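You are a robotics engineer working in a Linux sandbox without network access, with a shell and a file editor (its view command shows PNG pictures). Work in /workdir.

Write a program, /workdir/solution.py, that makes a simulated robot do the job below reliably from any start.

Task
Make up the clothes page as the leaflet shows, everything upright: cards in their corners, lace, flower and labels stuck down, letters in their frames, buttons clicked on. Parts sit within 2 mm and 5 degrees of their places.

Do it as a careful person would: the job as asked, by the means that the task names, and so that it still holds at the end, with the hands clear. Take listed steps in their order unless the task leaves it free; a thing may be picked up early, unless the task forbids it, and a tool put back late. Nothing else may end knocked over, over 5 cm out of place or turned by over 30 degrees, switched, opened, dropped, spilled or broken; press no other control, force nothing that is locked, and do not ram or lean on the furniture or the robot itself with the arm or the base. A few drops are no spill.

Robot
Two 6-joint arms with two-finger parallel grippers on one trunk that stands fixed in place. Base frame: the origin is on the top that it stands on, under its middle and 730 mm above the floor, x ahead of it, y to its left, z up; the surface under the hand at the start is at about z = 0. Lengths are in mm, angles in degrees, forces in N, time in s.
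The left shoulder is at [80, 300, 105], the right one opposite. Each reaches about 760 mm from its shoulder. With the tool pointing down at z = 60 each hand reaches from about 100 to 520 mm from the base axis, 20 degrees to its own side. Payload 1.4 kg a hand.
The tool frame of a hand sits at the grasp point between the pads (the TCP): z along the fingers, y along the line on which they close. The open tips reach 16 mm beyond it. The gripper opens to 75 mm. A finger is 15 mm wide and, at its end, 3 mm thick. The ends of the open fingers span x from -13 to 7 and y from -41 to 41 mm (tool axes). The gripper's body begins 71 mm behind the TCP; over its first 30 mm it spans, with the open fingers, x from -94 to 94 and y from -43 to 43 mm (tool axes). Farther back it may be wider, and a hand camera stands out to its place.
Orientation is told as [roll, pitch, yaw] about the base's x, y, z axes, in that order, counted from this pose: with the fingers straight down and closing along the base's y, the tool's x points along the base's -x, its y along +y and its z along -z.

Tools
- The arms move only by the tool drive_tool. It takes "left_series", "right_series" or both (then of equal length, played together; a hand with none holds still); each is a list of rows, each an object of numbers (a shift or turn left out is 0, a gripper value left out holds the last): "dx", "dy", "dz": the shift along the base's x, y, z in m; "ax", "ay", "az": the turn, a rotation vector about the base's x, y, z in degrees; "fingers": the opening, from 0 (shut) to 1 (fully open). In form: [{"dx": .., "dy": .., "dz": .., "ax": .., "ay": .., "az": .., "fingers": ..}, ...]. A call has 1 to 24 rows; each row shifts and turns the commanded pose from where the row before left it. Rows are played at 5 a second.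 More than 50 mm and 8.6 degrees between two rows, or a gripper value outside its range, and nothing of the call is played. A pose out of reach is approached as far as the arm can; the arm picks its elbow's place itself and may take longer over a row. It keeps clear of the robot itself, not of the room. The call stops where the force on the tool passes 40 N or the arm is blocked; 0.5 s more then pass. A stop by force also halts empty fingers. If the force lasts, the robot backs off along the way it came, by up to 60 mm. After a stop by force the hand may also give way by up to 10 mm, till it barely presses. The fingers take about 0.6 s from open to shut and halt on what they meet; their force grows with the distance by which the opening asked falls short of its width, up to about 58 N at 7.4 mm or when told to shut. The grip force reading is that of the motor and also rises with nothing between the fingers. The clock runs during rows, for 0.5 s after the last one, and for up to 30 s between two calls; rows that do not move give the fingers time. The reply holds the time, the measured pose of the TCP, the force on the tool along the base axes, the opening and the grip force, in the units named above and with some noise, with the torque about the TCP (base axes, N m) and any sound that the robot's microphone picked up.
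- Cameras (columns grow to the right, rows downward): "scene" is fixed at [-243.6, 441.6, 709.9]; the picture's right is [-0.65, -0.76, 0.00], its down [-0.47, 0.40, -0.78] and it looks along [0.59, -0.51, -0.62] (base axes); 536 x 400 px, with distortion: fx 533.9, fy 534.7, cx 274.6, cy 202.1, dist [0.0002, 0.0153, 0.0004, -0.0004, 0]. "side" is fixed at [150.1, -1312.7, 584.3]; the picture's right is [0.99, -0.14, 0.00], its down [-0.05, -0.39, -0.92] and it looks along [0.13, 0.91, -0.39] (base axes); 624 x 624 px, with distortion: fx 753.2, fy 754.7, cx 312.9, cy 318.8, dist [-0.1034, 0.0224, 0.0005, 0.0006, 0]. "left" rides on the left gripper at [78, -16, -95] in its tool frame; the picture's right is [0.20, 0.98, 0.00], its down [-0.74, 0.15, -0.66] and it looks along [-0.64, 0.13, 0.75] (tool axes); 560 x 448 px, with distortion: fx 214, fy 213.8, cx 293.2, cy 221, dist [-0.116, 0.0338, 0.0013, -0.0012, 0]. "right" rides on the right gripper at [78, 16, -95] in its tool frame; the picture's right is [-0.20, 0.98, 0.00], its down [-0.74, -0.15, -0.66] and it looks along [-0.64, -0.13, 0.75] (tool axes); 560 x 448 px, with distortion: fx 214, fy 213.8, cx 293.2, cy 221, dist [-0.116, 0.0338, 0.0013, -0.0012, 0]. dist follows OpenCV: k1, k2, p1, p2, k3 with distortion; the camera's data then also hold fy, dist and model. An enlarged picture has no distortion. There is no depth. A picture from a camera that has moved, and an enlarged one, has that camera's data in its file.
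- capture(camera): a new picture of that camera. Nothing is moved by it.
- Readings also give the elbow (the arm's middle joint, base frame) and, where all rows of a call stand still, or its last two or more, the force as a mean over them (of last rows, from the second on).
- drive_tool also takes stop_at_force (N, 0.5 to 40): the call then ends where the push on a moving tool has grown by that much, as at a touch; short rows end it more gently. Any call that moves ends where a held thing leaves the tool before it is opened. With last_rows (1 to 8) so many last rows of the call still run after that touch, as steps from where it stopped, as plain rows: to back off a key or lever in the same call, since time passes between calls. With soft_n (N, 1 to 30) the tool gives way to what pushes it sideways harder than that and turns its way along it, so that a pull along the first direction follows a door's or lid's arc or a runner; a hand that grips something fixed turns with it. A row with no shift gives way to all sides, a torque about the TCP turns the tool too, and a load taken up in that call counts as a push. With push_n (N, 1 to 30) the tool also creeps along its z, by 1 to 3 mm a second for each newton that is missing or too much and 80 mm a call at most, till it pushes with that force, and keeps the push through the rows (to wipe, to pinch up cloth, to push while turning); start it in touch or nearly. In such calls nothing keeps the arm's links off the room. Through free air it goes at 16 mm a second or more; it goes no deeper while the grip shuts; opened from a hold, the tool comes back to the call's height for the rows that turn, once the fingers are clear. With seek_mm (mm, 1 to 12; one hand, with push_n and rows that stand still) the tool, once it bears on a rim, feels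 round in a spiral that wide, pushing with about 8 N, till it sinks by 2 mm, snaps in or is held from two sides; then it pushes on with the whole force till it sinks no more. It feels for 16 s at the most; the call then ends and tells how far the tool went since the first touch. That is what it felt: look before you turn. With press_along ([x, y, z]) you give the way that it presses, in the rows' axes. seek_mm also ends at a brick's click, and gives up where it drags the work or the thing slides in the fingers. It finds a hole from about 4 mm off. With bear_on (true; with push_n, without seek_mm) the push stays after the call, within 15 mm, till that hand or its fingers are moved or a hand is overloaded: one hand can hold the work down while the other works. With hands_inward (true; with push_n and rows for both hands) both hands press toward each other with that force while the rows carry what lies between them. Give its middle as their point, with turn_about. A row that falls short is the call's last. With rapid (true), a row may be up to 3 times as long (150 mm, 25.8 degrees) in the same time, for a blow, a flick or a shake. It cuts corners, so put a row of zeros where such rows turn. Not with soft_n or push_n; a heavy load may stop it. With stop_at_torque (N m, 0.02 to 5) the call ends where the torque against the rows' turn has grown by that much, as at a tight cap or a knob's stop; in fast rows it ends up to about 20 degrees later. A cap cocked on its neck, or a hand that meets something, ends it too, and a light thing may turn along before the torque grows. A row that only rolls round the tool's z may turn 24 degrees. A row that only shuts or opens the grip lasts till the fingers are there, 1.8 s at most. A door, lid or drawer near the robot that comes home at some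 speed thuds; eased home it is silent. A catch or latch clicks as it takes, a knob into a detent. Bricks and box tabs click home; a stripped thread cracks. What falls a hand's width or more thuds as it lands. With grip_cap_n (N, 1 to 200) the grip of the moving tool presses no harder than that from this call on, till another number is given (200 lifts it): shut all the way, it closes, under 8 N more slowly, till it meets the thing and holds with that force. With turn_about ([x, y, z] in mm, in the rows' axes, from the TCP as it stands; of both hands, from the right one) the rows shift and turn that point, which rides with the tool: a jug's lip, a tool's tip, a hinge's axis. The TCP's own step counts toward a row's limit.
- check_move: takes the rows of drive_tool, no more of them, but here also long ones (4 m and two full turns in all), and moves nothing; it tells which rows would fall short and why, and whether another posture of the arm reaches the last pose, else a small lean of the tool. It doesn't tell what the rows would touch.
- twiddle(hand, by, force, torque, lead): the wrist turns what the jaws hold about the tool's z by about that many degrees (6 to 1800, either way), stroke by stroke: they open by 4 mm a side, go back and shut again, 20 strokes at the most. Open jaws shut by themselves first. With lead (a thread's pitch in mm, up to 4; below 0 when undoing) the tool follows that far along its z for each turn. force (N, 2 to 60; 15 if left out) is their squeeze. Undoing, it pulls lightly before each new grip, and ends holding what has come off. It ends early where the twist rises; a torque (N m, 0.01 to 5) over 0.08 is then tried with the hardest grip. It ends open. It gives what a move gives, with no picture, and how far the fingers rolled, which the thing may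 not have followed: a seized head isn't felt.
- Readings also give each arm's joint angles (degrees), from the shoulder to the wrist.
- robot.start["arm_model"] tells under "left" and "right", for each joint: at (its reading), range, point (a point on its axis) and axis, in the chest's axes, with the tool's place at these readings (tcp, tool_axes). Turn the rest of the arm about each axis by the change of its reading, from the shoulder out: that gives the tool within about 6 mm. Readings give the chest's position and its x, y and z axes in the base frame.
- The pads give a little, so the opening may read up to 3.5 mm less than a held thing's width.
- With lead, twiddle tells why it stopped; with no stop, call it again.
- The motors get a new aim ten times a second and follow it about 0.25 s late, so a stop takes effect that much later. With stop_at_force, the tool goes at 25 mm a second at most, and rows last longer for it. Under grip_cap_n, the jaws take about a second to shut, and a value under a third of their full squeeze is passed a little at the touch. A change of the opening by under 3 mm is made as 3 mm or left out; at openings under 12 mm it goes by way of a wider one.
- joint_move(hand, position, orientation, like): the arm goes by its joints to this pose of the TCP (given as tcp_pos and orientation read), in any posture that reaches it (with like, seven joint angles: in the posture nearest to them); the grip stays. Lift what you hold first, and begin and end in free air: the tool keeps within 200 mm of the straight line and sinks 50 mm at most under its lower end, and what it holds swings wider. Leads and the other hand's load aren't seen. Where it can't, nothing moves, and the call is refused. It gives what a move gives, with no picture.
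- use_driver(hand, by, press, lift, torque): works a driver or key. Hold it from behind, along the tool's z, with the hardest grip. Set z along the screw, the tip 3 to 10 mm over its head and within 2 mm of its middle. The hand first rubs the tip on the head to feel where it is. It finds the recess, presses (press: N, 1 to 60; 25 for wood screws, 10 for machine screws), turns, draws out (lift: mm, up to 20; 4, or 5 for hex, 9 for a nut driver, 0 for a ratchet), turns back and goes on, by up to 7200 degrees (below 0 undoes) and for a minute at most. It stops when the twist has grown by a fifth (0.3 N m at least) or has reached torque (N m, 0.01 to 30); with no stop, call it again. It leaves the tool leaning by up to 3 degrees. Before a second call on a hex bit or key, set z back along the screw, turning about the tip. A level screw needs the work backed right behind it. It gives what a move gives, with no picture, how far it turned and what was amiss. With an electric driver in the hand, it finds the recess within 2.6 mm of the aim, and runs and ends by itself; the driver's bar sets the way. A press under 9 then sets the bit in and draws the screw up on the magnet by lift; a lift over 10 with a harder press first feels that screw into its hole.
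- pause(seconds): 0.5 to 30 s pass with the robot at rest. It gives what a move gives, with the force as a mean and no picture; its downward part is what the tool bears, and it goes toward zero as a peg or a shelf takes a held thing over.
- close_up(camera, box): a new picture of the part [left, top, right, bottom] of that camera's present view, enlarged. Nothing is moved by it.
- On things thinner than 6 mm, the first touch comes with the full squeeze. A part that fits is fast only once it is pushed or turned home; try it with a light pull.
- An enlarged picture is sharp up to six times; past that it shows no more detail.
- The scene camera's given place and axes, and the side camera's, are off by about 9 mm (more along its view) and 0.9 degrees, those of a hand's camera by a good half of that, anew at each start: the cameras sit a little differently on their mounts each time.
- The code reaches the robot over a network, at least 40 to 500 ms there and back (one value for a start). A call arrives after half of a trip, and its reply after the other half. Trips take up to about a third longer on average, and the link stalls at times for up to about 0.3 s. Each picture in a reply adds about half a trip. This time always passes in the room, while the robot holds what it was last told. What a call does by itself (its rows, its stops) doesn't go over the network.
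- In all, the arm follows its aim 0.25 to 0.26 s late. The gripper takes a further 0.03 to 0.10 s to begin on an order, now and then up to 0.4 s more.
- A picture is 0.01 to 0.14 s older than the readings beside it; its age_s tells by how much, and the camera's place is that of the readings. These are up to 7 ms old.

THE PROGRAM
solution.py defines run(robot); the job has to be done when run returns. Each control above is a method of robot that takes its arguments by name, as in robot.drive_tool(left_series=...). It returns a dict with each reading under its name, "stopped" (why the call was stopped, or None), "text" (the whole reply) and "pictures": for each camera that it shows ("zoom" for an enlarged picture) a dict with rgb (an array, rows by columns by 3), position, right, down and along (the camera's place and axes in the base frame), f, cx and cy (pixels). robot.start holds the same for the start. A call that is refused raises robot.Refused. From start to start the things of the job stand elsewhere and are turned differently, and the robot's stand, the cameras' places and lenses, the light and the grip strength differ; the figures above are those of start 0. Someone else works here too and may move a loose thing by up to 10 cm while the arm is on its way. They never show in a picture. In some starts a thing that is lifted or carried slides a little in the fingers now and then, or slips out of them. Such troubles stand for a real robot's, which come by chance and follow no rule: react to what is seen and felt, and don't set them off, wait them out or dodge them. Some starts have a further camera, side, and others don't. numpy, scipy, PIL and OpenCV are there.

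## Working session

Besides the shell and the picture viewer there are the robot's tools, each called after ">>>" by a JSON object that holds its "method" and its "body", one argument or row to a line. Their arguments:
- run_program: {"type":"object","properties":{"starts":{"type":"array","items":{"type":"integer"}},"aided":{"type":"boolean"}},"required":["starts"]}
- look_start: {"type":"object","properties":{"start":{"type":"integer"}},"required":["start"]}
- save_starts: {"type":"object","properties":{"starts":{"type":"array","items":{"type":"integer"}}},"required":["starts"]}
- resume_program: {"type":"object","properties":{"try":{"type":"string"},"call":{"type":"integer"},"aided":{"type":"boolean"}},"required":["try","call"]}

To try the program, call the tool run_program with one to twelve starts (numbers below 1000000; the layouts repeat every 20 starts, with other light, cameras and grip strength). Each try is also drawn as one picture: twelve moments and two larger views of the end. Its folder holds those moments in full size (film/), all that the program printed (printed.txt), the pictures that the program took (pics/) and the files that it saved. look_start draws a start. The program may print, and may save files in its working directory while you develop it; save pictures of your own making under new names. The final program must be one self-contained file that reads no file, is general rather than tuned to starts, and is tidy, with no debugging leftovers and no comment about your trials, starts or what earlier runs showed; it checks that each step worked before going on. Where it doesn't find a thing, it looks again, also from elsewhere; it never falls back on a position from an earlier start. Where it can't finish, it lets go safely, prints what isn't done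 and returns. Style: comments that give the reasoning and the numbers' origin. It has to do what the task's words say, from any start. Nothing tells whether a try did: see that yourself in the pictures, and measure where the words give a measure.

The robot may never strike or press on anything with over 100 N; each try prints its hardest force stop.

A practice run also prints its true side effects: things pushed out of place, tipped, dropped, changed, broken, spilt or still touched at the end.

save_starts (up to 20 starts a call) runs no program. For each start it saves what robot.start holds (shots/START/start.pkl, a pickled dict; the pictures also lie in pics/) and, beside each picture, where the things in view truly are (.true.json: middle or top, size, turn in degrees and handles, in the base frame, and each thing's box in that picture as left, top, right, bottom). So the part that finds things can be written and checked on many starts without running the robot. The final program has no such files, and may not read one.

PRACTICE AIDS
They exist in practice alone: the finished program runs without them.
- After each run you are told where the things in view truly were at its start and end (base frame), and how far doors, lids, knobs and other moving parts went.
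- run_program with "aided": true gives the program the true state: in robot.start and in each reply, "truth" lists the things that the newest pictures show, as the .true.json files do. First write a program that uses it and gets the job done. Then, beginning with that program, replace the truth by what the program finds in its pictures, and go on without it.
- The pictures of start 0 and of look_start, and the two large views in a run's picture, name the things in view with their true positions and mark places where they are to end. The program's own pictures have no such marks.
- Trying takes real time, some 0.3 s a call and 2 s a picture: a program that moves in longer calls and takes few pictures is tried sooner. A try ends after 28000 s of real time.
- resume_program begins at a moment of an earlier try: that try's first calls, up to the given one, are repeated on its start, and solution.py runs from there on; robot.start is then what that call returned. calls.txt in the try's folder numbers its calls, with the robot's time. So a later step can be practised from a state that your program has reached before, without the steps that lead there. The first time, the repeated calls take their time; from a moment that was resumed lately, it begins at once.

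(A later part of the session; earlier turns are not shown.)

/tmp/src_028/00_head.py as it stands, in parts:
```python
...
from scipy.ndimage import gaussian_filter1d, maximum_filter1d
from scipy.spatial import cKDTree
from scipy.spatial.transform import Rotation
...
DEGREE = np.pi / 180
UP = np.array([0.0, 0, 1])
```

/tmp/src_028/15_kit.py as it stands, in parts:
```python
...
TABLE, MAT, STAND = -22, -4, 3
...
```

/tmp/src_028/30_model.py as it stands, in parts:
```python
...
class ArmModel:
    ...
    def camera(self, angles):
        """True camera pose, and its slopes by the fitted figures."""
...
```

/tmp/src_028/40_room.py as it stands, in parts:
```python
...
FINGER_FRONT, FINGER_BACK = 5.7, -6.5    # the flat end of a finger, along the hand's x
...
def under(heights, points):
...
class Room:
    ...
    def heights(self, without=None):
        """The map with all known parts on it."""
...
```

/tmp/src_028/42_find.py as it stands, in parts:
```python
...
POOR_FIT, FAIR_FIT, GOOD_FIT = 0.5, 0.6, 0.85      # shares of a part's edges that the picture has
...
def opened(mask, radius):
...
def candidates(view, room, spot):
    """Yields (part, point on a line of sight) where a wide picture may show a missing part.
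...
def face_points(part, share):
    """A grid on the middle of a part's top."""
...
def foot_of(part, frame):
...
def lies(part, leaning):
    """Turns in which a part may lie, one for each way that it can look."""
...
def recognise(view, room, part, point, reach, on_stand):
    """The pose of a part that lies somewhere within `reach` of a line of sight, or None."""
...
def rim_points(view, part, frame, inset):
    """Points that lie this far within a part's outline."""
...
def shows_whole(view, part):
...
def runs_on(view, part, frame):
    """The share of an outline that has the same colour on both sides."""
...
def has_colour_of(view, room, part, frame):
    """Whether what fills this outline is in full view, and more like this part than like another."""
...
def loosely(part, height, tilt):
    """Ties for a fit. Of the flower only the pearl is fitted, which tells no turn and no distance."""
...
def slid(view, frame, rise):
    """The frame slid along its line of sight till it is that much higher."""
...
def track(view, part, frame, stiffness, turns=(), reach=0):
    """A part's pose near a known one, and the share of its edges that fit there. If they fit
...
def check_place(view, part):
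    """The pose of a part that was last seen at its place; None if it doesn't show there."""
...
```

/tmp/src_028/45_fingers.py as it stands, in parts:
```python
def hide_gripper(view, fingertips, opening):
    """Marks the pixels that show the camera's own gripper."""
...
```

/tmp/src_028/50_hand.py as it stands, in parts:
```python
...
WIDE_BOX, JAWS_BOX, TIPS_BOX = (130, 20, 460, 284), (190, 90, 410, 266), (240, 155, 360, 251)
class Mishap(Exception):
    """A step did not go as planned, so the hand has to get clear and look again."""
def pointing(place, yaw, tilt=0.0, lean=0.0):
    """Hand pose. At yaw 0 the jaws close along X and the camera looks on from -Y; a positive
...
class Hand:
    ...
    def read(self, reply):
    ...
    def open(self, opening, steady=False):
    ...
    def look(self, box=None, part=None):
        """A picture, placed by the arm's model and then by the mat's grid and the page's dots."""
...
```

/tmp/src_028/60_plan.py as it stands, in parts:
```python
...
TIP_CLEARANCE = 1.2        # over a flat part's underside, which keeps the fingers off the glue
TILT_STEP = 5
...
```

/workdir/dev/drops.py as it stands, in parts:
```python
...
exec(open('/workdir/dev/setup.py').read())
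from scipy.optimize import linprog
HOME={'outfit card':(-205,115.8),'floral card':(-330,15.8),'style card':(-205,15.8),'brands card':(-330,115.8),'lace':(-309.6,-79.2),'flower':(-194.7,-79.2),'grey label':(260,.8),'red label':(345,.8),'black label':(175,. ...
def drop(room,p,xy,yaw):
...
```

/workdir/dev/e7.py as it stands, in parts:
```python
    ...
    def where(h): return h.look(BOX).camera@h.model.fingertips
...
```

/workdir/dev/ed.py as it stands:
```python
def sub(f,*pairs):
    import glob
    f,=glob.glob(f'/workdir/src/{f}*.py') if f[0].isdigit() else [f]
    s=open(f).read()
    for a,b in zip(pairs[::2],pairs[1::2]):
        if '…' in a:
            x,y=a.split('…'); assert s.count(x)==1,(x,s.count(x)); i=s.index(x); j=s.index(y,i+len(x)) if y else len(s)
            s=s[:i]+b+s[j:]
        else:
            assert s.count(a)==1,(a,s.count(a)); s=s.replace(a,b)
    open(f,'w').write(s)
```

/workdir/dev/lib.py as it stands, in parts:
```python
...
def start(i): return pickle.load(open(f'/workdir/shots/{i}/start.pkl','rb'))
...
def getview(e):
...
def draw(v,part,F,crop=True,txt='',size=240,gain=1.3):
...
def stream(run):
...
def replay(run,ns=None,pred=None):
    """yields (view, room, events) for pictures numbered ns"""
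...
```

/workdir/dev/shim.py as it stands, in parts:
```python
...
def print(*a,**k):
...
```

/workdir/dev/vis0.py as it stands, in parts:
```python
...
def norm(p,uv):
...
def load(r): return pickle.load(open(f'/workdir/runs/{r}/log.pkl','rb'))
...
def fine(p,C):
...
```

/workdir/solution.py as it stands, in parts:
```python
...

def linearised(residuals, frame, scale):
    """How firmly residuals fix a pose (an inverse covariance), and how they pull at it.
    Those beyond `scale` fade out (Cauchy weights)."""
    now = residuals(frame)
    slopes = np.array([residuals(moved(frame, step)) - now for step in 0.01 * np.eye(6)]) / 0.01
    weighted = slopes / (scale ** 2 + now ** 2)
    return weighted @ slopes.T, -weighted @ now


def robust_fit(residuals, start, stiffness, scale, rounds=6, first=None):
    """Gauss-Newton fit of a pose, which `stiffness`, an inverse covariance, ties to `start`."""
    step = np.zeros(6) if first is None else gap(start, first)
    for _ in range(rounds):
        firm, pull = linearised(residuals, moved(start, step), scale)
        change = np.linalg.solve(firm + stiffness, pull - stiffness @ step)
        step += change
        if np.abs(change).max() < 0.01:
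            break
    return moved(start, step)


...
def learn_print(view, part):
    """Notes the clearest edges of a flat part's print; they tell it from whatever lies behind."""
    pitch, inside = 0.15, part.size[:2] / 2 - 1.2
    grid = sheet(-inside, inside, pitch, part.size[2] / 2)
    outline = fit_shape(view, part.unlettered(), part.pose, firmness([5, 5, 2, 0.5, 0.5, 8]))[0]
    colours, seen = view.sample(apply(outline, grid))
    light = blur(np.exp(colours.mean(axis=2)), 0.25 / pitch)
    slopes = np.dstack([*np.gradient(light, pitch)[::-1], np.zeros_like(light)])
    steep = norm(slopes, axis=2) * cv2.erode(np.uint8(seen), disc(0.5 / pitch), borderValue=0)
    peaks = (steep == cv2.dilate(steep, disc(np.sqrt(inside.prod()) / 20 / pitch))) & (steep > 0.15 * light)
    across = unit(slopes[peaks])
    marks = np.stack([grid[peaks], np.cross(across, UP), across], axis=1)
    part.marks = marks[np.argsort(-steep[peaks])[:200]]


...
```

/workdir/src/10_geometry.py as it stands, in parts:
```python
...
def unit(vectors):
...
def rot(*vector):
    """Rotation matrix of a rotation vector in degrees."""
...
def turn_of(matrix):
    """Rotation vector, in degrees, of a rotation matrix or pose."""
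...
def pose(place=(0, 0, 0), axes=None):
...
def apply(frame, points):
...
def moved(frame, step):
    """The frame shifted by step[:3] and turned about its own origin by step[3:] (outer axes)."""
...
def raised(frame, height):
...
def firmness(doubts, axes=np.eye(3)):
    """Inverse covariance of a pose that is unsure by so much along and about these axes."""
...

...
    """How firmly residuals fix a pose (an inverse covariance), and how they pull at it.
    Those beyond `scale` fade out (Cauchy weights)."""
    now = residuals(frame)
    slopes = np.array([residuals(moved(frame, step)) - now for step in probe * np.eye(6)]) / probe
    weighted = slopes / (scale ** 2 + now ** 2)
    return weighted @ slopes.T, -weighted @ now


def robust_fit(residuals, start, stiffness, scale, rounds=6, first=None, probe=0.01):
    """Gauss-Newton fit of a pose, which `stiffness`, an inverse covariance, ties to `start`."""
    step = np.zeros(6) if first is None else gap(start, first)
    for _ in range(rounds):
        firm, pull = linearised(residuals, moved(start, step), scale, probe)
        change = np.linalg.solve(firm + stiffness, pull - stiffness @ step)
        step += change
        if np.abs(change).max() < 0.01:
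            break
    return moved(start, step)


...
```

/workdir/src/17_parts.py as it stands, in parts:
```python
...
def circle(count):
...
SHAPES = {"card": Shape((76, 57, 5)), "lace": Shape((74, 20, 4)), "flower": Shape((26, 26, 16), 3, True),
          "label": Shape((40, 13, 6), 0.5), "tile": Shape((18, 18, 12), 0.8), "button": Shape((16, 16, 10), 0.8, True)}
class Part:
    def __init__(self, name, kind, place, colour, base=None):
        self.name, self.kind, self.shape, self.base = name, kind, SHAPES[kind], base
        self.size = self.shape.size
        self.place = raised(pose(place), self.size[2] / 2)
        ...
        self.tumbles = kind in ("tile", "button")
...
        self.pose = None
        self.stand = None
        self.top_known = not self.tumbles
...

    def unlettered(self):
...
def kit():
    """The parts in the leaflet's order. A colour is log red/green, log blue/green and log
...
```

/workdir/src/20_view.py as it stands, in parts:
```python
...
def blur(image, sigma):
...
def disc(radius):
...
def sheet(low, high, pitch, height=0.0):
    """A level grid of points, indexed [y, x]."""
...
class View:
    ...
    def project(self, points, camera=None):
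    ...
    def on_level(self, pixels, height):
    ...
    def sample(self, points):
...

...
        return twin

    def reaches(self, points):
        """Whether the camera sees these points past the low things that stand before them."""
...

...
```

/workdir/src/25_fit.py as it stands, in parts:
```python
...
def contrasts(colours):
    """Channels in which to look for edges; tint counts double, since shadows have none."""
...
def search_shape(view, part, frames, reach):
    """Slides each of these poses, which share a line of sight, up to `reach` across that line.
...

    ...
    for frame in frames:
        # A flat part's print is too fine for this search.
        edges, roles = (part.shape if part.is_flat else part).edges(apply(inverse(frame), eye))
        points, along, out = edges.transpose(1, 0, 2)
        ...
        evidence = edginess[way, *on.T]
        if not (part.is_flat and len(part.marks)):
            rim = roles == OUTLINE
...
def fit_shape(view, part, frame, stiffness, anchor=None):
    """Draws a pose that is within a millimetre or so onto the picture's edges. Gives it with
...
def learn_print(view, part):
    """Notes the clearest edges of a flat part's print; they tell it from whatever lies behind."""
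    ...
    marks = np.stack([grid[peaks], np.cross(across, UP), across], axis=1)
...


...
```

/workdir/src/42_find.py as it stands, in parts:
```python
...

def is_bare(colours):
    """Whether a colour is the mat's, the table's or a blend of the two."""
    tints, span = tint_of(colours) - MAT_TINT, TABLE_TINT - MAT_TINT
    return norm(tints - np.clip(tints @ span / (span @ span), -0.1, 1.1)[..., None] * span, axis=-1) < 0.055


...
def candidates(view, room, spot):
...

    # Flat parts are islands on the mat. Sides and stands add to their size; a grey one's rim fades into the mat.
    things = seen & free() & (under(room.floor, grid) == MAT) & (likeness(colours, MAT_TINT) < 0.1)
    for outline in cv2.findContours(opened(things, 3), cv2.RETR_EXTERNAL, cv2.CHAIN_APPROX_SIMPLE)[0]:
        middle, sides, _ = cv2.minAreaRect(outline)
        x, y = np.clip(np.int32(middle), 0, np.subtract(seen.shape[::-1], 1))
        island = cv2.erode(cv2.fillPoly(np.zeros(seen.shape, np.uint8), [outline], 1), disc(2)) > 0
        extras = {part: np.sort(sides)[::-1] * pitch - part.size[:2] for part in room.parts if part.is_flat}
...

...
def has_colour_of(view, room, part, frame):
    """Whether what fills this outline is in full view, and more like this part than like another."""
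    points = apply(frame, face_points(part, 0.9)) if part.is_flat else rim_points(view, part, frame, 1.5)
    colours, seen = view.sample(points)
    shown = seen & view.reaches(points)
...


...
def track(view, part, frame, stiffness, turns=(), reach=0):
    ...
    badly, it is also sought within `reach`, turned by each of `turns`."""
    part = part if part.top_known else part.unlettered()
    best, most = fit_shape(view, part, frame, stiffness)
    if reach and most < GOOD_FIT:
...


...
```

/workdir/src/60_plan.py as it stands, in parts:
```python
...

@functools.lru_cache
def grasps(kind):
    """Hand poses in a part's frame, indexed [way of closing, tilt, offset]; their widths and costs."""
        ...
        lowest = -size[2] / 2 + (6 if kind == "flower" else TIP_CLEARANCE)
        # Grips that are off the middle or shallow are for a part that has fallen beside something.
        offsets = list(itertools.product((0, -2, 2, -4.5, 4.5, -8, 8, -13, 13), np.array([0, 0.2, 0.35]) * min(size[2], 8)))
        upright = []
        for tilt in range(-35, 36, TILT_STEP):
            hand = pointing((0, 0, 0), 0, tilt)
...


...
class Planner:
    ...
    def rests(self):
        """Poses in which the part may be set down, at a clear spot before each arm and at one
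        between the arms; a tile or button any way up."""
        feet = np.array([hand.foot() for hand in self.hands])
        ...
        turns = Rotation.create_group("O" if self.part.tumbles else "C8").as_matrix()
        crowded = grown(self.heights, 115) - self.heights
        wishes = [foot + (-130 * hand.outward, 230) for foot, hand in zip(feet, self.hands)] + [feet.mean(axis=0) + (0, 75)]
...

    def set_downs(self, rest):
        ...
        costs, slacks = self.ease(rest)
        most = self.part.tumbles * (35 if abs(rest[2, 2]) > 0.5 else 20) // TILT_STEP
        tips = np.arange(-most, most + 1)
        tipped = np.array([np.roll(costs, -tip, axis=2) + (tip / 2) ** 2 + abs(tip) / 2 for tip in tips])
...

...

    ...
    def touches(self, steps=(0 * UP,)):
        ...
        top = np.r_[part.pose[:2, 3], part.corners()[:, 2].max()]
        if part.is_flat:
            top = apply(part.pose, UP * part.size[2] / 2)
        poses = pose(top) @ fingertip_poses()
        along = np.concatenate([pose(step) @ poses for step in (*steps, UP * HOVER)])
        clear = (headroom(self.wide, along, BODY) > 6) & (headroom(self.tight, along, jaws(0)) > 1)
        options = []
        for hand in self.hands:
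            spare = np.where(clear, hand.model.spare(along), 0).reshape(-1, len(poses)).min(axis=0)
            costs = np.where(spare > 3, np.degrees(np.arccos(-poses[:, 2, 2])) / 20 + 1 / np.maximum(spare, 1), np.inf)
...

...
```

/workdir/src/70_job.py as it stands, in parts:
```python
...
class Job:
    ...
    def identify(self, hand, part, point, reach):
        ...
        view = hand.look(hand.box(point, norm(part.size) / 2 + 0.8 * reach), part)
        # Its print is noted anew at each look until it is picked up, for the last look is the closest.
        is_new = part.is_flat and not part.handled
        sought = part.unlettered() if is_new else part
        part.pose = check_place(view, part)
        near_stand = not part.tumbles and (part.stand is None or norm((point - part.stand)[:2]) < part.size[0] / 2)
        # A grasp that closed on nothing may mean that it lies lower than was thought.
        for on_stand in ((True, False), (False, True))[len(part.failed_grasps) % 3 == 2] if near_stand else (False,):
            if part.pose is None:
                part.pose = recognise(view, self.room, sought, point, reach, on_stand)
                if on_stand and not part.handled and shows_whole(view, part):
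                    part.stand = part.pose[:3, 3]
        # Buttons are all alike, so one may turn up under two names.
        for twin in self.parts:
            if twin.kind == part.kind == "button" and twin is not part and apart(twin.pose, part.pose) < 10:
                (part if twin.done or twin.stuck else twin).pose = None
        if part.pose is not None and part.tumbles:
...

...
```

```bash
cd /workdir && cp -r src /tmp/src_028 && cat > src/43_stray.py <<'E'


# ---------------------------------------------------------------------------------------------
# A flat part that has fallen may lie askew on anything, so it is sought by its print
# ---------------------------------------------------------------------------------------------

def face_colours(part, points, grain):
    """What the part's top looked like at these points, with details below `grain` blurred."""
    view, frame = part.portrait
    return contrasts(view.softened(grain, frame[:3, 3]).sample(apply(frame, points))[0])


def spot_print(view, part, middle, reach):
    """Level poses near a spot in which the picture looks like the part's top, likeliest first."""
    pitch = part.size[0] / 40
    patch = sheet((-26, -26), (26, 26), 1) * pitch
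    grid = sheet(middle[:2] - reach - 26 * pitch, middle[:2] + reach + 26 * pitch, pitch, STAND + part.size[2] / 2)
    yaws = np.arange(0, 360, 7.5)
    local = np.array([patch @ rot(0, 0, yaw) for yaw in yaws]) + UP * part.size[2] / 2
    masks = np.float32((abs(local[..., :2]) < part.size[:2] / 2 - pitch).all(axis=-1))
    faces = face_colours(part, local, pitch)
    colours, seen = view.softened(pitch, middle).sample(grid)
    picture = np.where(seen[..., None], contrasts(colours), faces[masks > 0].mean(axis=0))
    misfits = []
    for face, mask in zip(faces, masks):
        squares = cv2.matchTemplate(picture, face, cv2.TM_SQDIFF, mask=mask)
        shade = cv2.matchTemplate(picture[..., 0], mask, cv2.TM_CCORR) - (face[..., 0] * mask).sum()
        misfits.append(squares / mask.sum() - 0.97 * (shade / mask.sum()) ** 2)      # a shadow counts little
    misfit, turn = np.min(misfits, axis=0), np.argmin(misfits, axis=0)
    misfit[blur(np.float32(seen), 6)[26:-26, 26:-26] < 0.5] = np.inf
    pits = np.argwhere((misfit == cv2.erode(misfit, disc(4))) & np.isfinite(misfit))
    return [pose(grid[y + 26, x + 26] - UP * part.size[2] / 2, rot(0, 0, yaws[turn[y, x]]))
            for y, x in sorted(pits, key=lambda pit: misfit[tuple(pit)])]


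def align_print(view, part, frame):
    """Draws a pose that is some millimetres and degrees off onto the print, from coarse to fine.
    Gives it with the share of its edges that the picture has."""
    anchor, ties = frame, firmness([5, 5, 5, 10, 10, 8])
    for grain in np.geomspace(part.size[1] / 16 + 0.5, 0.4, 3):
        half = part.size[:2] / 2 - grain
        points = sheet(-half, half, np.sqrt(half.prod()) / 12, part.size[2] / 2).reshape(-1, 3)
        soft = view.softened(grain, frame[:3, 3])
        points = points[soft.sample(apply(frame, points))[1]]
        if len(points) < 100:
            return frame, 0.0
        face = face_colours(part, points, grain)

        def residuals(trial):
            change = contrasts(soft.sample(apply(trial, points))[0]) - face
            return (change - np.median(change, axis=0)).ravel()
        frame = robust_fit(residuals, anchor, ties * 10, 0.1, rounds=10, first=frame, probe=0.3)
    return fit_shape(view, part, frame, ties)
E
python - <<'E'
exec(open('/workdir/dev/ed.py').read())
sub('10','def linearised(residuals, frame, scale):','def linearised(residuals, frame, scale, probe=0.01):',
'for step in 0.01 * np.eye(6)]) / 0.01','for step in probe * np.eye(6)]) / probe',
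'rounds=6, first=None):','rounds=6, first=None, probe=0.01):','moved(start, step), scale)','moved(start, step), scale, probe)')
sub('20','''    def reaches(self''','''    def softened(self, grain, spot):
        """A copy that is blurred by so many millimetres at a spot."""
        twin, sigma = copy.copy(self), grain * self.focal[0] / norm(spot - self.camera[:3, 3])
        twin.rgb, twin.clear = blur(np.float32(self.rgb), sigma), cv2.erode(self.clear, disc(sigma))
        return twin

    def reaches(self''')
sub('25','''    part.marks = marks[np.argsort(-steep[peaks])[:200]]''','''    part.marks, part.portrait = marks[np.argsort(-steep[peaks])[:200]], (view, outline)''')
sub('17','''        self.pose = None
''','''        self.portrait = None                      # a picture of a flat part, and its pose in it
        self.pose = None
''')
E
cat > dev/stray.py <<'E'
exec(open('/workdir/dev/lib.py').read())
def tpos(run):
    T=pickle.load(open(f'/workdir/runs/{run}/start.pkl','rb'))['truth']; return [t for t in T if t['name']=='style card'][0]['centre'][1]-205
def learnt(run):
    """{name: (marks, portrait)}"""
    last={}; cur=None
    for e in stream(run):
        if e['kind']=='pic': cur=e
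        if e['kind']=='rec' and e['marks'] is not None and not len(e['marks']) and e['out'] is not None: last[e['part']]=(cur,e['out'])
    out={}
    for p in kit():
        if p.name in last:
            e,F=last[p.name]; v=getview(e); hide_gripper(v,e['tips'],e['w']); p.pose=F; learn_print(v,p); out[p.name]=(p.marks,p.portrait,F[:3,3])
    return out
def dress(room,L):
    for p in room.parts:
        if p.name in L: p.marks,p.portrait,p.stand=L[p.name]; p.handled=True
E
cat > /tmp/t1.py <<'E'
exec(open('/workdir/dev/stray.py').read())
from multiprocessing import Pool
C=[('028_start95','floral card',[170,173]),('028_start97','lace',[285,288]),('024_start63','outfit card',[128,129]),('024_start63','floral card',[179,180]),('024_start65','floral card',[172,173]),('024_start60','grey label',[417,418]),('024_start62','grey label',[431,432,434]),('024_start65','grey label',[410,411,413])]
def f(c):
    run,name,ns=c; L=learnt(run); o=[]
    for v,room,ev in replay(run,ns):
        dress(room,L); p=[p for p in room.parts if p.name==name][0]; v.relief=room.heights(p)
        mid=v.on_level(v.size/2*(1,.8),0)[0]; t=time.time(); S=spot_print(v,p,mid,150); t1=time.time()-t
        o.append(f'{run} {v.n} {name} {t1:.2f}s')
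        for F in S[:3]:
            G,s=max((align_print(v,p,F@pose(axes=rot(0,0,a))) for a in (0,180)),key=lambda x:x[1]); o.append(f'    {np.round(np.r_[F[:2,3],turn_of(F)[2]])} -> {np.round(np.r_[G[:3,3],turn_of(G)],1)} {s:.2f}')
    return '\n'.join(o)
with Pool(8) as P: print('\n'.join(P.map(f,C)))
E
timeout 500 python /tmp/t1.py
```

```text
028_start95 170 floral card 1.83s
    [-48.  62.   0.] -> [-48.3  63.2   2.4  -1.    0.7  -1.6] 0.37
    [111. 229. 180.] -> [ 111.4  229.5    3.4   -2.   -40.6 -175.2] 0.00
    [ 102.  222. -165.] -> [ 102.6  226.1    7.1  -17.1  -19.6 -158.2] 0.13
028_start95 173 floral card 1.77s
    [-47.  62.   0.] -> [-44.4  60.6   7.6  -2.4  -0.4  -1.3] 0.72
    [-13. -67. 142.] -> [-14.6 -68.7   2.7   0.6  -7.2 145.5] 0.10
    [-26. -67. 128.] -> [-27.  -64.1   1.3   2.1   2.  -53.8] 0.09
028_start97 285 lace 1.76s
    [-132.   39.    0.] -> [-131.1   38.8    1.4   -0.    -9.    -0.3] 0.69
    [ 52. 183.   0.] -> [ 54.3 183.9   2.2 -10.5  -1.3   3.3] 0.18
    [  42.  211. -105.] -> [ 46.2 211.5   0.2  -2.8  -1.7  69.3] 0.16
028_start97 288 lace 1.84s
    [-132.   38.    0.] -> [-130.7   38.5    2.4    0.2   -8.9   -0.2] 0.92
    [-84. -76.  90.] -> [-82.2 -76.3   5.4   7.1  -7.5 -88.8] 0.24
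    [  3. 186.   7.] -> [  3.9 186.1   2.7  -1.7   6.4  13. ] 0.18
024_start63 128 outfit card 1.83s
    [-75.  28.   7.] -> [-73.9  27.3   5.2  -0.6   4.6   7.2] 0.82
    [-10. 230. -22.] -> [-10.3 230.2   6.  -12.3   6.5 -10.8] 0.29
    [-27. 230. -75.] -> [-23.6 225.4   6.1  -4.    3.3 104. ] 0.09
024_start63 129 outfit card 1.83s
    [-75.  27.   7.] -> [-73.9  27.4   5.   -0.9   4.2   7.1] 0.84
    [-214.   33.  -60.] -> [-209.9   28.2    5.     2.7   -3.2  122.5] 0.22
    [-183.    8.    0.] -> [-178.9    8.9    6.8    2.4   -2.4   -1.4] 0.22
024_start63 179 floral card 1.84s
    [-199.   31.   15.] -> [-199.1   30.1    9.9   -1.9   -0.3   14.4] 0.87
    [-244.  212.  -30.] -> [-242.9  211.4    3.    -1.8   -5.6  -25.4] 0.00
    [-318.  189.   30.] -> [-317.8  190.9    5.6   -3.2   -1.9   31.5] 0.00
024_start63 180 floral card 1.82s
    [-199.   31.   15.] -> [-199.    30.     9.8   -2.    -0.4   14.4] 0.86
    [-182.  -11.  -75.] -> [-184.2   -9.3    3.     4.3    6.4  -78.4] 0.16
    [-170.   -3.  120.] -> [-172.4   -3.4   -1.6   -6.7    3.   -64.4] 0.20
024_start65 172 floral card 1.77s
    [-280.    7.    0.] -> [-280.1    7.3    7.1   -1.6   -3.9    1.6] 0.85
    [-432.  119.   90.] -> [-428.9  121.1    2.4    9.1   -8.6   97.5] 0.00
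    [-261.    9.  180.] -> [-264.     9.4    1.4  -17.6    8.5 -172.1] 0.26
024_start65 173 floral card 1.83s
    [-281.    8.    0.] -> [-280.1    7.4    6.9   -1.6   -4.     1.7] 0.88
    [-423.  -21.  112.] -> [-420.4  -18.9    3.7   -1.2   -4.3  -59.3] 0.07
    [-423.   -7.   90.] -> [-423.3  -10.9    3.3    1.8   -1.2   89.1] 0.00
024_start60 417 grey label 7.20s
    [121. -26.   0.] -> [121.7 -26.6   5.5  -0.1   1.9  -1.1] 0.83
    [  46.  171. -173.] -> [  48.3  167.9    6.2   -5.9    7.5 -171.5] 0.09
    [  55.  172. -173.] -> [ 56.4 170.2   3.3 -12.7   4.    8.4] 0.07
024_start60 418 grey label 2.43s
    [121. -26.   0.] -> [122.2 -27.    7.2   0.2  -0.4  -1.8] 0.91
    [ 95. -28. -83.] -> [ 92.4 -21.7  -1.1  13.4  -1.7 -79.9] 0.12
    [ 96. -38.  90.] -> [ 94.5 -35.    0.3 -15.1 -13.7  93.3] 0.11
024_start62 431 grey label 7.10s
    [172. 169. 173.] -> [178.3 169.6   4.9  -6.1  16.6 171.1] 0.20
    [142. 175. -30.] -> [144.6 169.6   4.5 -16.4  17.3 151.2] 0.16
    [ 158.  169. -173.] -> [ 160.4  165.5    7.3   -4.5  -20.5 -170. ] 0.19
024_start62 432 grey label 2.90s
    [ 90. -49. 135.] -> [ 97.1 -47.1  10.2 -10.7   7.8 142.1] 0.11
    [ 98. -43.  90.] -> [ 95.4 -39.5   0.9  21.4 -22.2 -86.5] 0.15
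    [ 71. -41.  82.] -> [ 82.4 -44.2  12.2   4.8   8.8  78.1] 0.26
024_start62 434 grey label 1.73s
    [172. 169. 180.] -> [174.  168.1   5.5  -8.1  -0.4   2.2] 0.17
    [ 158.  169. -173.] -> [ 163.7  169.2    4.5   -4.9  -12.4 -170.9] 0.22
    [143. 176. -30.] -> [147.9 171.5   2.7 -19.   -9.7 -32.6] 0.48
024_start65 410 grey label 7.31s
    [174. 162. 158.] -> [173.1 157.4   4.3 -19.1  -6.6 -15.7] 0.25
    [ 88.  25. 120.] -> [ 89.8  24.6   7.3 -11.3   0.2 122.6] 0.07
    [82. 24. 90.] -> [ 86.5  23.2   6.9  -7.8 -12.2  85.8] 0.09
024_start65 411 grey label 2.69s
    [186. -45. -22.] -> [187.  -45.2   3.    0.3   0.2 -22.4] 0.00
    [245. -21.  60.] -> [248.  -21.1   3.4  -0.4   3.1  60.7] 0.00
    [230.  31. 158.] -> [231.2  31.1   2.1  -0.5  -2.1 -28.3] 0.15
024_start65 413 grey label 1.79s
    [284. -36.  60.] -> [ 285.   -34.9    3.5    0.8    2.  -118.2] 0.18
    [277.  85. 150.] -> [279.1  85.2   4.5  -0.8   0.  -28. ] 0.09
    [ 206.  -19. -173.] -> [204.6 -16.5  -6.2  14.3   9.2   8.9] 0.38
```

```bash
cd /workdir && ./lg 024_start62 405 440 "watch|lower|press|shut" | head; ./lg 024_start65 385 415 "watch|lower|press|shut" | head -8; ./show 024_start62 431 432 434 024_start65 410 411 413 w=480
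```

```text
 416 id button 4 [398.3 -62.2 0] 8 -> None False d0 b0
 417 id grey label [259.8 0.8 6] 8 -> [260 0.8 6 0 0 0.3] True d0 b0
 417 MOVE grey label right tilt 0 0 idx 0 0 7 0 skew [0 0] slack 6.0 6.0 final
 427 ## DROP grey label [198.9 -4.7 37.5]
 429 ## grey label: dropped
 432 id button 4 [106.1 -40.5 0] 8 -> None False d9 b0
 433 id grey label [198.6 -3 6] 8 -> None True d0 b0
 435 id button 4 [106.1 -40.5 0] 8 -> None False d9 b0
 436 id button 4 [106.1 25.5 0] 8 -> None False d10 b0
 437 id grey label [198.6 -3 6] 50 -> None True d0 b0
 395 id grey label [259.7 0.7 6] 8 -> [260 0.7 6 0 0 0.2] True d0 b0
 395 MOVE grey label right tilt 0 0 idx 0 0 7 0 skew [0 0] slack 6.0 6.0 final
 406 ## DROP grey label [205.2 -9 40.7]
 408 ## grey label: dropped
 411 id grey label [205.1 -8 6] 8 -> None True d0 b0
 413 id grey label [205.1 -8 6] 50 -> None True d0 b0
```

View /workdir/v/a.png

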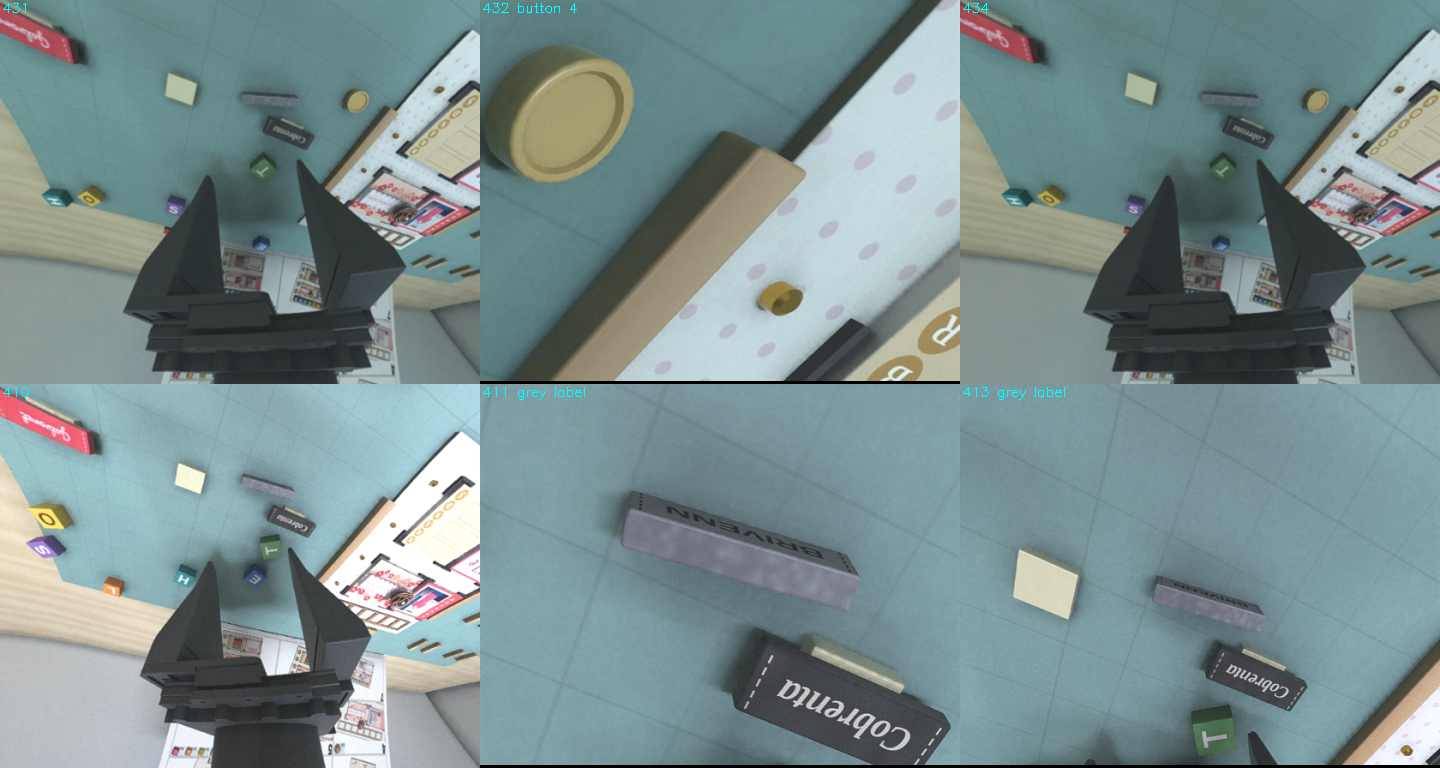

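```bash
cd /workdir && cat src/00_head.py && python - <<'E'
exec(open('/workdir/dev/ed.py').read())
sub('00','from scipy.spatial import','from scipy.optimize import linprog\nfrom scipy.spatial import')
open('/workdir/src/43_stray.py','w').write('''

# ---------------------------------------------------------------------------------------------
# A flat part that has fallen may lie askew on anything, so it is sought by its print
# ---------------------------------------------------------------------------------------------

def face_colours(part, points, grain):
    """What the part's top looked like at these points, with details below `grain` blurred."""
    view, frame = part.portrait
    return contrasts(view.softened(grain, frame[:3, 3]).sample(apply(frame, points))[0])


def spot_print(view, part, middle, reach):
    """Level poses near a spot in which the picture looks like the part's top, likeliest first."""
    pitch = 1.3 if part.kind == "label" else 2
    half, top = int(norm(part.size) / 2 / pitch), UP * part.size[2] / 2
    turns = np.array([rot(0, 0, yaw) for yaw in range(0, 360, 9)])
    patches = sheet((-half, -half), (half, half), 1) * pitch @ turns[:, None] + top
    masks = np.float32((abs(patches[..., :2]) < part.size[:2] / 2 - pitch).all(axis=-1))
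    faces = face_colours(part, patches, pitch)
    grid = sheet(middle[:2] - reach - half * pitch, middle[:2] + reach + half * pitch, pitch, STAND)
    colours, seen = view.softened(pitch, middle).sample(grid + top)
    picture = np.where(seen[..., None], contrasts(colours), faces[masks > 0].mean(axis=0))
    misfits = []
    for face, mask in zip(faces, masks):
        squares = cv2.matchTemplate(picture, face, cv2.TM_SQDIFF, mask=mask)
        shade = cv2.matchTemplate(picture[..., 0], mask, cv2.TM_CCORR) - (face[..., 0] * mask).sum()
        misfits.append(squares / mask.sum() - 0.97 * (shade / mask.sum()) ** 2)      # a shadow counts little
    misfit, turn = np.min(misfits, axis=0), np.argmin(misfits, axis=0)
    usable = (blur(np.float32(seen), half / 3) > 0.5) & (under(view.relief, grid) < 30)
    misfit[~usable[half:-half, half:-half]] = np.inf
    pits = np.argwhere((misfit == cv2.erode(misfit, disc(half / 2))) & np.isfinite(misfit))
    return [pose(grid[y + half, x + half], turns[turn[y, x]]) for y, x in sorted(pits, key=lambda pit: misfit[*pit])]


def fit_print(view, part, frame):
    """Draws a pose that is some millimetres and degrees off onto the print, from coarse to fine.
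    Gives it with the share of its edges that the picture has."""
    anchor, ties = frame, loosely(part, 5, 10)
    for grain in np.geomspace(part.size[1] / 16 + 0.5, 0.4, 3):
        half = part.size[:2] / 2 - grain
        points = sheet(-half, half, np.sqrt(half.prod()) / 12, part.size[2] / 2).reshape(-1, 3)
        soft = view.softened(grain, frame[:3, 3])
        points = points[soft.sample(apply(frame, points))[1]]
        if len(points) < 200:      # of some 600
            return frame, 0.0
        face = face_colours(part, points, grain)

        def residuals(trial):
            change = contrasts(soft.sample(apply(trial, points))[0]) - face
            return (change - np.median(change, axis=0)).ravel()
        frame = robust_fit(residuals, anchor, 10 * ties, 0.1, rounds=10, first=frame, probe=0.3)
    free, share = fit_shape(view, part, frame, ties)
    borne, borne_share = fit_shape(view, part, at_rest(view, part, free), loosely(part, 0.1, 0.3))
    return (borne, borne_share) if borne_share > share - 0.05 else (free, share)


def at_rest(view, part, frame):
    """The pose tipped, and slid along its line of sight, so that the part lies as low as it can."""
    points = apply(frame, sheet(1 - part.size[:2] / 2, part.size[:2] / 2 - 1, 1.5, -part.size[2] / 2)).reshape(-1, 3)
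    arms = np.c_[points[:, :2] - frame[:2, 3], np.ones(len(points))]
    *slope, height = linprog(UP, -arms, -under(view.relief, points), bounds=((-1, 1), (-1, 1), (None, None))).x
    normal = unit(UP - (*slope, 0))
    tipped = moved(frame, np.r_[0, 0, 0, np.cross(frame[:3, 2], normal) / DEGREE])
    return slid(view, tipped, height + part.size[2] / 2 / normal[2] - frame[2, 3])


def read_print(view, part, frames):
    """The pose near one of these, either way round, in which the print shows best; or None."""
    fits = [fit_print(view, part, frame @ pose(axes=rot(0, 0, yaw))) for frame in frames for yaw in (0, 180)]
    return max(fits + [(None, FAIR_FIT)], key=lambda fit: fit[1])[0]


def recognise_fallen(view, room, part, point, reach):
    """The pose of a flat part whose print is known, or None."""
    frame = read_print(view, part, spot_print(view, part, point, reach + 10)[:2])
    if frame is not None or part.kind != "label":
        return frame
    # A label is narrow enough to roll onto its side or its back.
    frame = recognise(view, room, part.unlettered(), point, reach, False)
    if frame is None:
        return None
    front, back = sorted((frame, frame @ pose(axes=rot(180, 0, 0))), key=view.facing, reverse=True)
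    frame = read_print(view, part, [front])
    return back if frame is None else frame
''')
sub('25','''        # A flat part's print is too fine for this search.
        edges, roles = (part.shape if part.is_flat else part).edges''','''        # A flat part's print is too fine for this search.
        edges, roles = (part.shape if part.is_flat else part).edges''',
'if not (part.is_flat and len(part.marks)):','if not (part.is_flat and (part.handled or len(part.marks))):')
sub('42','''    if part.is_flat:
        # Until its print…    # A button on its side''','''    if part.is_flat:
        # By its outline alone, it counts as laid out for the reader, give or take 90 degrees.
        rolls = (0, 90) if part.handled else (0,)
        tips = [(roll, 0) for roll in rolls]
        if leaning:
            tips = [(roll, 0) + tip * way for roll in rolls for tip in (10, 25) for way in circle(4)]
        return [rot(0, 0, yaw) @ rot(0, pitch, 0) @ rot(roll, 0, 0) for yaw in range(-90, 90, 3) for roll, pitch in tips]
''',
'''    for outline in cv2.findContours(opened(things, 3), cv2.RETR_EXTERNAL, cv2.CHAIN_APPROX_SIMPLE)[0]:''',
'''    narrowest = 1 if any(part.kind == "label" for part in fallen if part.pose is None) else 3
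    for outline in cv2.findContours(opened(things, narrowest), cv2.RETR_EXTERNAL, cv2.CHAIN_APPROX_SIMPLE)[0]:''',
'''    # Flat parts are islands on the mat.''','''    fallen = [part for part in room.parts if part.pose is None and part.portrait]
    for part in fallen:
        for frame in spot_print(view, part, spot, 160)[:3]:
            frame, share = fit_print(view, part, frame)
            if part.pose is None and share > 0.25:      # a wide picture shows few of the print's edges
                yield part, frame[:3, 3]

    # Flat parts are islands on the mat.''')
sub('70','''        # Its print is noted anew…        # Buttons are all alike''','''        # Its print is noted anew at each look until it is picked up, for the last look is the closest.
        is_new = part.is_flat and not (part.handled and part.portrait)
        sought = part.unlettered() if is_new else part
        part.pose = check_place(view, part)
        near_stand = not part.tumbles and (part.stand is None or norm((point - part.stand)[:2]) < part.size[0] / 2)
        # A grasp that closed on nothing may mean that it lies lower than was thought.
        for on_stand in ((True, False), (False, True))[len(part.failed_grasps) % 3 == 2] if near_stand else (False,):
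            if part.pose is None and part.portrait and not on_stand:
                part.pose = recognise_fallen(view, self.room, part, point, reach)
                is_new &= part.pose is None
            if part.pose is None and (is_new or not part.is_flat):
                part.pose = recognise(view, self.room, sought, point, reach, on_stand)
                if on_stand and not part.handled and shows_whole(view, part):
                    part.stand = part.pose[:3, 3]
''')
sub('65','''        seen, share = track(hand.look(WIDE_BOX, part), part, part.pose…        if share < POOR_FIT:
            raise Mishap("it is not''','''        view = hand.look(WIDE_BOX, part)
        if part.handled and part.portrait and part.pose[2, 2] > FACE_UP:
            seen, share = fit_print(view, part, part.pose)
        else:
            seen, share = track(view, part, part.pose, loosely(part, 0.2, 0.3), np.outer((-3, 0, 3), UP), 8)
''')
sub('42','''    part = part if part.top_known else part.unlettered()
''','''    if not part.top_known or (part.is_flat and frame[2, 2] < FACE_UP):
        part = part.unlettered()
''','''

def is_bare''','''FACE_UP = np.cos(35 * DEGREE)


def is_bare''')
sub('60','''        pad = np.array(…        rooms = [5''','''        # Grips that are off the middle or shallow are for a part that has fallen beside something.
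        offsets = list(itertools.product((0, -2, 2, -4.5, 4.5, -8, 8, -13, 13), np.array([0, 0.2, 0.35]) * min(size[2], 8)))
        upright = [flat_grasps(kind, tilt, offsets) for tilt in range(0, 360, TILT_STEP)]
''','''@functools.lru_cache
def grasps(kind):''','''def flat_grasps(kind, tilt, offsets):
    """Hand poses with the pads centred on the part and the tips just clear of the face that it lies on."""
    roll = round(tilt / 90)
    height = SHAPES[kind].size[1 if roll % 2 else 2]
    pad = np.array([(x, 0, -h) for h in np.arange(0, 12, 0.5) for x in np.arange(FINGER_BACK - h, FINGER_FRONT, 0.4)])
    hand = pointing((0, 0, 0), 0, tilt - 90 * roll)
    hand = raised(hand, (0.375 * height if height > 10 else TIP_CLEARANCE) - height / 2 - apply(hand, pad)[:, 2].min())
    placed = apply(hand, pad)
    middle = placed[placed[:, 2] < height / 2, 1].mean()
    return [pose(axes=rot(90 * roll, 0, 0)) @ moved(hand, (0, shift - middle, rise)) for shift, rise in offsets]


@functools.lru_cache
def grasps(kind):''',
'''between the arms; a tile or button any way up."""''','''between the arms; a tile or button any way up, a label also on a long side."""''',
'''        crowded = grown''','''        if self.part.kind == "label":
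            turns = [turn @ rot(roll, 0, 0) for turn in turns for roll in (0, -90, 90)]
        crowded = grown''',
'''        most = self.part.tumbles * (35 if abs(rest[2, 2]) > 0.5 else 20) // TILT_STEP
''','''        toppling = np.arctan2(*self.part.size[[1, 2] if abs(rest[2, 2]) > 0.5 else [2, 1]]) / DEGREE
        most = round(0.6 * toppling / TILT_STEP) if self.part.tumbles or self.part.kind == "label" else 0
''')
E
cat > /tmp/t1.py <<'E'
exec(open('/workdir/dev/stray.py').read())
from multiprocessing import Pool
C=[('028_start95','floral card',[170,173]),('028_start97','lace',[285,288]),('024_start63','outfit card',[128,129]),('024_start63','floral card',[179,180]),('024_start65','floral card',[172,173]),('024_start60','grey label',[417,418]),('024_start62','grey label',[431,433,437]),('024_start65','grey label',[410,411,413])]
P6=lambda G: None if G is None else np.round(np.r_[G[:3,3],turn_of(G)],1)
def f(c):
    run,name,ns=c; L=learnt(run); o=[]; pt=None
    for v,room,ev in replay(run,ns):
        dress(room,L); p=[p for p in room.parts if p.name==name][0]; p.pose=None; v.relief=room.heights(p); t=time.time()
        if v.n==ns[0]:
            mid=v.on_level(v.size/2*(1,.6),0)[0]; c=[x for q,x in candidates(v,room,mid) if q is p]; o.append(f'{run} {v.n} {name} cands {np.round(c).tolist()} {time.time()-t:.1f}s'); pt=c[0] if c else mid
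        else:
            a=[e for e in ev if e['kind']=='rec'][-1]['args']; F=recognise_fallen(v,room,p,pt if a[1]<50 or run[:3]=='028' else a[0],max(14,a[1])); o.append(f'     {v.n} {P6(F)} rest {None if F is None else P6(at_rest(v,p,F))} {time.time()-t:.1f}s')
    return '\n'.join(o)
with Pool(8) as P: print('\n'.join(P.map(f,C)))
E
timeout 500 python /tmp/t1.py
```

```text
"""Makes up the clothes page."""
import collections
import contextlib
import copy
import functools
import itertools

import cv2
import numpy as np
from numpy.lib.stride_tricks import sliding_window_view
from numpy.linalg import norm
from scipy.ndimage import gaussian_filter1d, maximum_filter1d
from scipy.spatial import cKDTree
from scipy.spatial.transform import Rotation

cv2.setNumThreads(1)
DEGREE = np.pi / 180
UP = np.array([0.0, 0, 1])
028_start95 170 floral card cands [[-45.0, 61.0, 7.0]] 2.5s
     173 [-44.4  60.6   7.6  -2.4  -0.4  -1.3] rest [-44.8  60.9   7.   -4.1   0.   -1.3] 1.6s
028_start97 285 lace cands [[-129.0, 38.0, 4.0], [54.0, 195.0, -6.0]] 2.3s
     288 [-129.5   38.3    4.    -0.    -9.6   -0.2] rest [-129.4   38.3    4.1   -0.    -9.9   -0.2] 1.5s
024_start63 128 outfit card cands [[-74.0, 27.0, 5.0]] 2.7s
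     129 [-73.9  27.3   5.4   0.2   4.3   7.1] rest [-73.9  27.3   5.4   0.3   4.3   7.1] 1.2s
024_start63 179 floral card cands [[-199.0, 30.0, 10.0]] 2.2s
     180 [-199.    30.     9.8   -2.    -0.5   14.4] rest [-199.4   31.     3.9   -0.    -0.    14.4] 1.3s
024_start65 172 floral card cands [[-280.0, 7.0, 7.0], [-220.0, 13.0, 11.0], [-286.0, 8.0, 0.0]] 2.5s
     173 [-280.1    7.4    6.9   -1.6   -4.     1.7] rest [-280.     7.2    8.    -0.1   -4.5    1.7] 1.1s
024_start60 417 grey label cands [[122.0, -27.0, 6.0]] 4.7s
     418 [122.5 -27.6   8.5  -5.4   0.   -1.7] rest [122.4 -27.6   8.5  -5.5   0.1  -1.7] 0.8s
024_start62 431 grey label cands [[195.0, -16.0, 0.0]] 4.3s
     433 None rest None 0.7s
     437 None rest None 0.6s
024_start65 410 grey label cands [[204.0, -16.0, 0.0]] 4.2s
     411 None rest None 0.6s
     413 None rest None 0.6s/workdir/src/42_find.py:78: RuntimeWarning: Mean of empty slice.
  mean = colours.reshape(-1, 3).mean(axis=0)
numpy/_core/_methods.py:136: RuntimeWarning: invalid value encountered in divide
  ret = um.true_divide(
```

```bash
cd /workdir && cat > /tmp/t2.py <<'E'
exec(open('/workdir/dev/stray.py').read())
P6=lambda G: None if G is None else np.round(np.r_[G[:3,3],turn_of(G)],1)
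ims=[]
for run,n,pt in (('024_start62',433,(195,-16,0)),('024_start65',411,(204,-16,0))):
    L=learnt(run)
    for v,room,ev in replay(run,[n]):
        dress(room,L); p=room.parts[6]; p.pose=None; v.relief=room.heights(p); q=p.unlettered()
        pixel=v.project(np.array(pt,float))
        frames=[pose(v.on_level(pixel,MAT-foot_of(q,pose(axes=a)))[0],a) for a in lies(q,False)]
        for sc,F in search_shape(v,q,frames,14)[:3]:
            G,s=fit_shape(v,q,F,loosely(q,3,.3)); print(run,round(sc,2),P6(G),round(s,2),round(runs_on(v,q,G),2),has_colour_of(v,room,q,G)); ims.append(draw(v,q,G))
M(ims,3)
E
timeout 500 python /tmp/t2.py
```

```text
024_start62 0.61 [198.7 -16.4   1.7  89.2  14.7  14.7] 0.97 0.0 False
024_start62 0.59 [198.7 -16.4   1.7  89.2  14.7  14.7] 0.97 0.0 False
024_start62 0.55 [198.7 -16.4   1.7  89.2  14.7  14.7] 0.97 0.0 False
024_start65 0.65 [204.4 -16.1   1.1  89.9   6.2   6.1] 0.93 0.0 False
024_start65 0.65 [204.4 -16.1   1.   89.9   6.1   6.1] 0.93 0.0 False
024_start65 0.58 [204.4 -16.1   1.1  89.9   6.2   6.1] 0.93 0.0 False
```

```bash
cd /workdir && python - <<'E'
exec(open('/workdir/dev/ed.py').read())
sub('42','''    points = apply(frame, face_points(part, 0.9)) if part.is_flat else rim_points(view, part, frame, 1.5)
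''','''    by_face = part.is_flat and frame[2, 2] > FACE_UP
    points = apply(frame, face_points(part, 0.9)) if by_face else rim_points(view, part, frame, 1.5)
''','[outline], 1), disc(2)) > 0','[outline], 1), disc(narrowest - 1)) > 0')
E
sed -i "s/^C=.*('024_start60'/C=[('024_start60'/" /tmp/t1.py; timeout 500 python /tmp/t1.py; cat dev/drops.py; cat dev/setup.py
```

```text
024_start60 417 grey label cands [[122.0, -27.0, 6.0]] 2.1s
     418 [122.5 -27.6   8.5  -5.4   0.   -1.7] rest [122.4 -27.6   8.5  -5.5   0.1  -1.7] 0.7s
024_start62 431 grey label cands [[195.0, -16.0, 0.0]] 2.1s
     433 None rest None 0.8s
     437 None rest None 0.7s
024_start65 410 grey label cands [[204.0, -16.0, 0.0]] 2.4s
     411 None rest None 0.6s
     413 None rest None 0.6s
# planner coverage for dropped flat parts
exec(open('/workdir/dev/setup.py').read())
from scipy.optimize import linprog
HOME={'outfit card':(-205,115.8),'floral card':(-330,15.8),'style card':(-205,15.8),'brands card':(-330,115.8),'lace':(-309.6,-79.2),'flower':(-194.7,-79.2),'grey label':(260,.8),'red label':(345,.8),'black label':(175,.8)}
def drop(room,p,xy,yaw):
    H=room.heights(without=p); g=sheet(-p.size[:2]/2,p.size[:2]/2,1).reshape(-1,3)@rot(0,0,yaw).T
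    h=under(H,g+(*xy,0)); r=linprog([0,0,1],-np.c_[g[:,:2],np.ones(len(g))],-h,bounds=(None,None)); a,b,c=r.x
    n=unit(np.array([-a,-b,1])); x=rot(0,0,yaw)[:,0]; x=unit(x+UP*(a*x[0]+b*x[1]))
    return pose(np.r_[xy,c]+n*p.size[2]/2,np.c_[x,np.cross(n,x),n])
def scene(P,k):
    for i,p in enumerate(P):
        if p.name in HOME:
            p.stand=np.r_[HOME[p.name],3.]; p.done=i<k; p.pose=p.place if i<k else pose((*HOME[p.name],3+p.size[2]/2))
if __name__=='__main__':
  rng=np.random.default_rng(1); bad=0; n=0; ks=collections.Counter()
  for run in ('023_start53','023_start43','023_start51'):
    P,room,hands=setup(run)
    for k in (0,1,2,3,4,6,7,8):
        for t in range(int(sys.argv[1])):
            scene(P,k); p=P[k]; s=rng.uniform(0,.95); xy=np.array(HOME[p.name])*(1-s)+s*p.place[:2,3]+rng.normal(0,10,2)+(0,30*np.sin(np.pi*s))
            yaw=rng.normal(0,12); p.pose=drop(room,p,xy,yaw); n+=1
            pl=Planner(room,hands,p); m=pl.next_move(); kind='direct' if m and m.final else 'rest' if m else 'drag' if pl.next_drag() else 'none'; ks[kind]+=1
            if kind=='none': print(run[-2:],p.name[:6],p.pose[:3,3],turn_of(p.pose),end='; ')
  print('\n',ks)
exec(open('/workdir/dev/lib.py').read())
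np.set_printoptions(precision=0)
class HH:
    def __init__(s,m,side): s.parked=False; s.model,s.side,s.outward=m,side,1 if side=='right' else -1
    def foot(s): return apply(s.model.stand(),s.model.points[0])[:2]
def setup(run):
    S=pickle.load(open(f'runs/{run}/start.pkl','rb')); Mo={k:ArmModel(S,k) for k in('right','left')}; P=kit(); room=Room(P)
    for e in stream(run):
        if e['kind']=='pic': m=Mo[e['side']]; m.errors,m.fingertips=e['errors'],e['tips']
        if e['kind']=='room': room.fixed,room.clutter=np.float32(e['fixed']),np.float32(e['clutter']); break
    return P,room,[HH(m,k) for k,m in Mo.items()]
```

```bash
cd /workdir && sed -i 's/; ims.append(draw(v,q,G))/; ims.append(draw(v,q,G)); c,se=v.sample(rim_points(v,q,G,1.5)); print("  ",se.mean(),v.reaches(rim_points(v,q,G,1.5)).mean(),tint_of(c.mean(0)),c.mean(),[round(colour_gap(o,c),3) for o in room.parts[6:9]]); break/' /tmp/t2.py && python /tmp/t2.py
```

```text
024_start62 0.61 [198.7 -16.4   1.7  89.2  14.7  14.7] 0.97 0.0 False
   1.0 1.0 [-0.05  0.01] -0.7909544 [np.float64(0.082), np.float64(0.781), np.float64(0.062)]
024_start65 0.65 [204.4 -16.1   1.1  89.9   6.2   6.1] 0.93 0.0 False
   1.0 1.0 [-0.03  0.04] -0.86110026 [np.float64(0.082), np.float64(0.76), np.float64(0.053)]
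```

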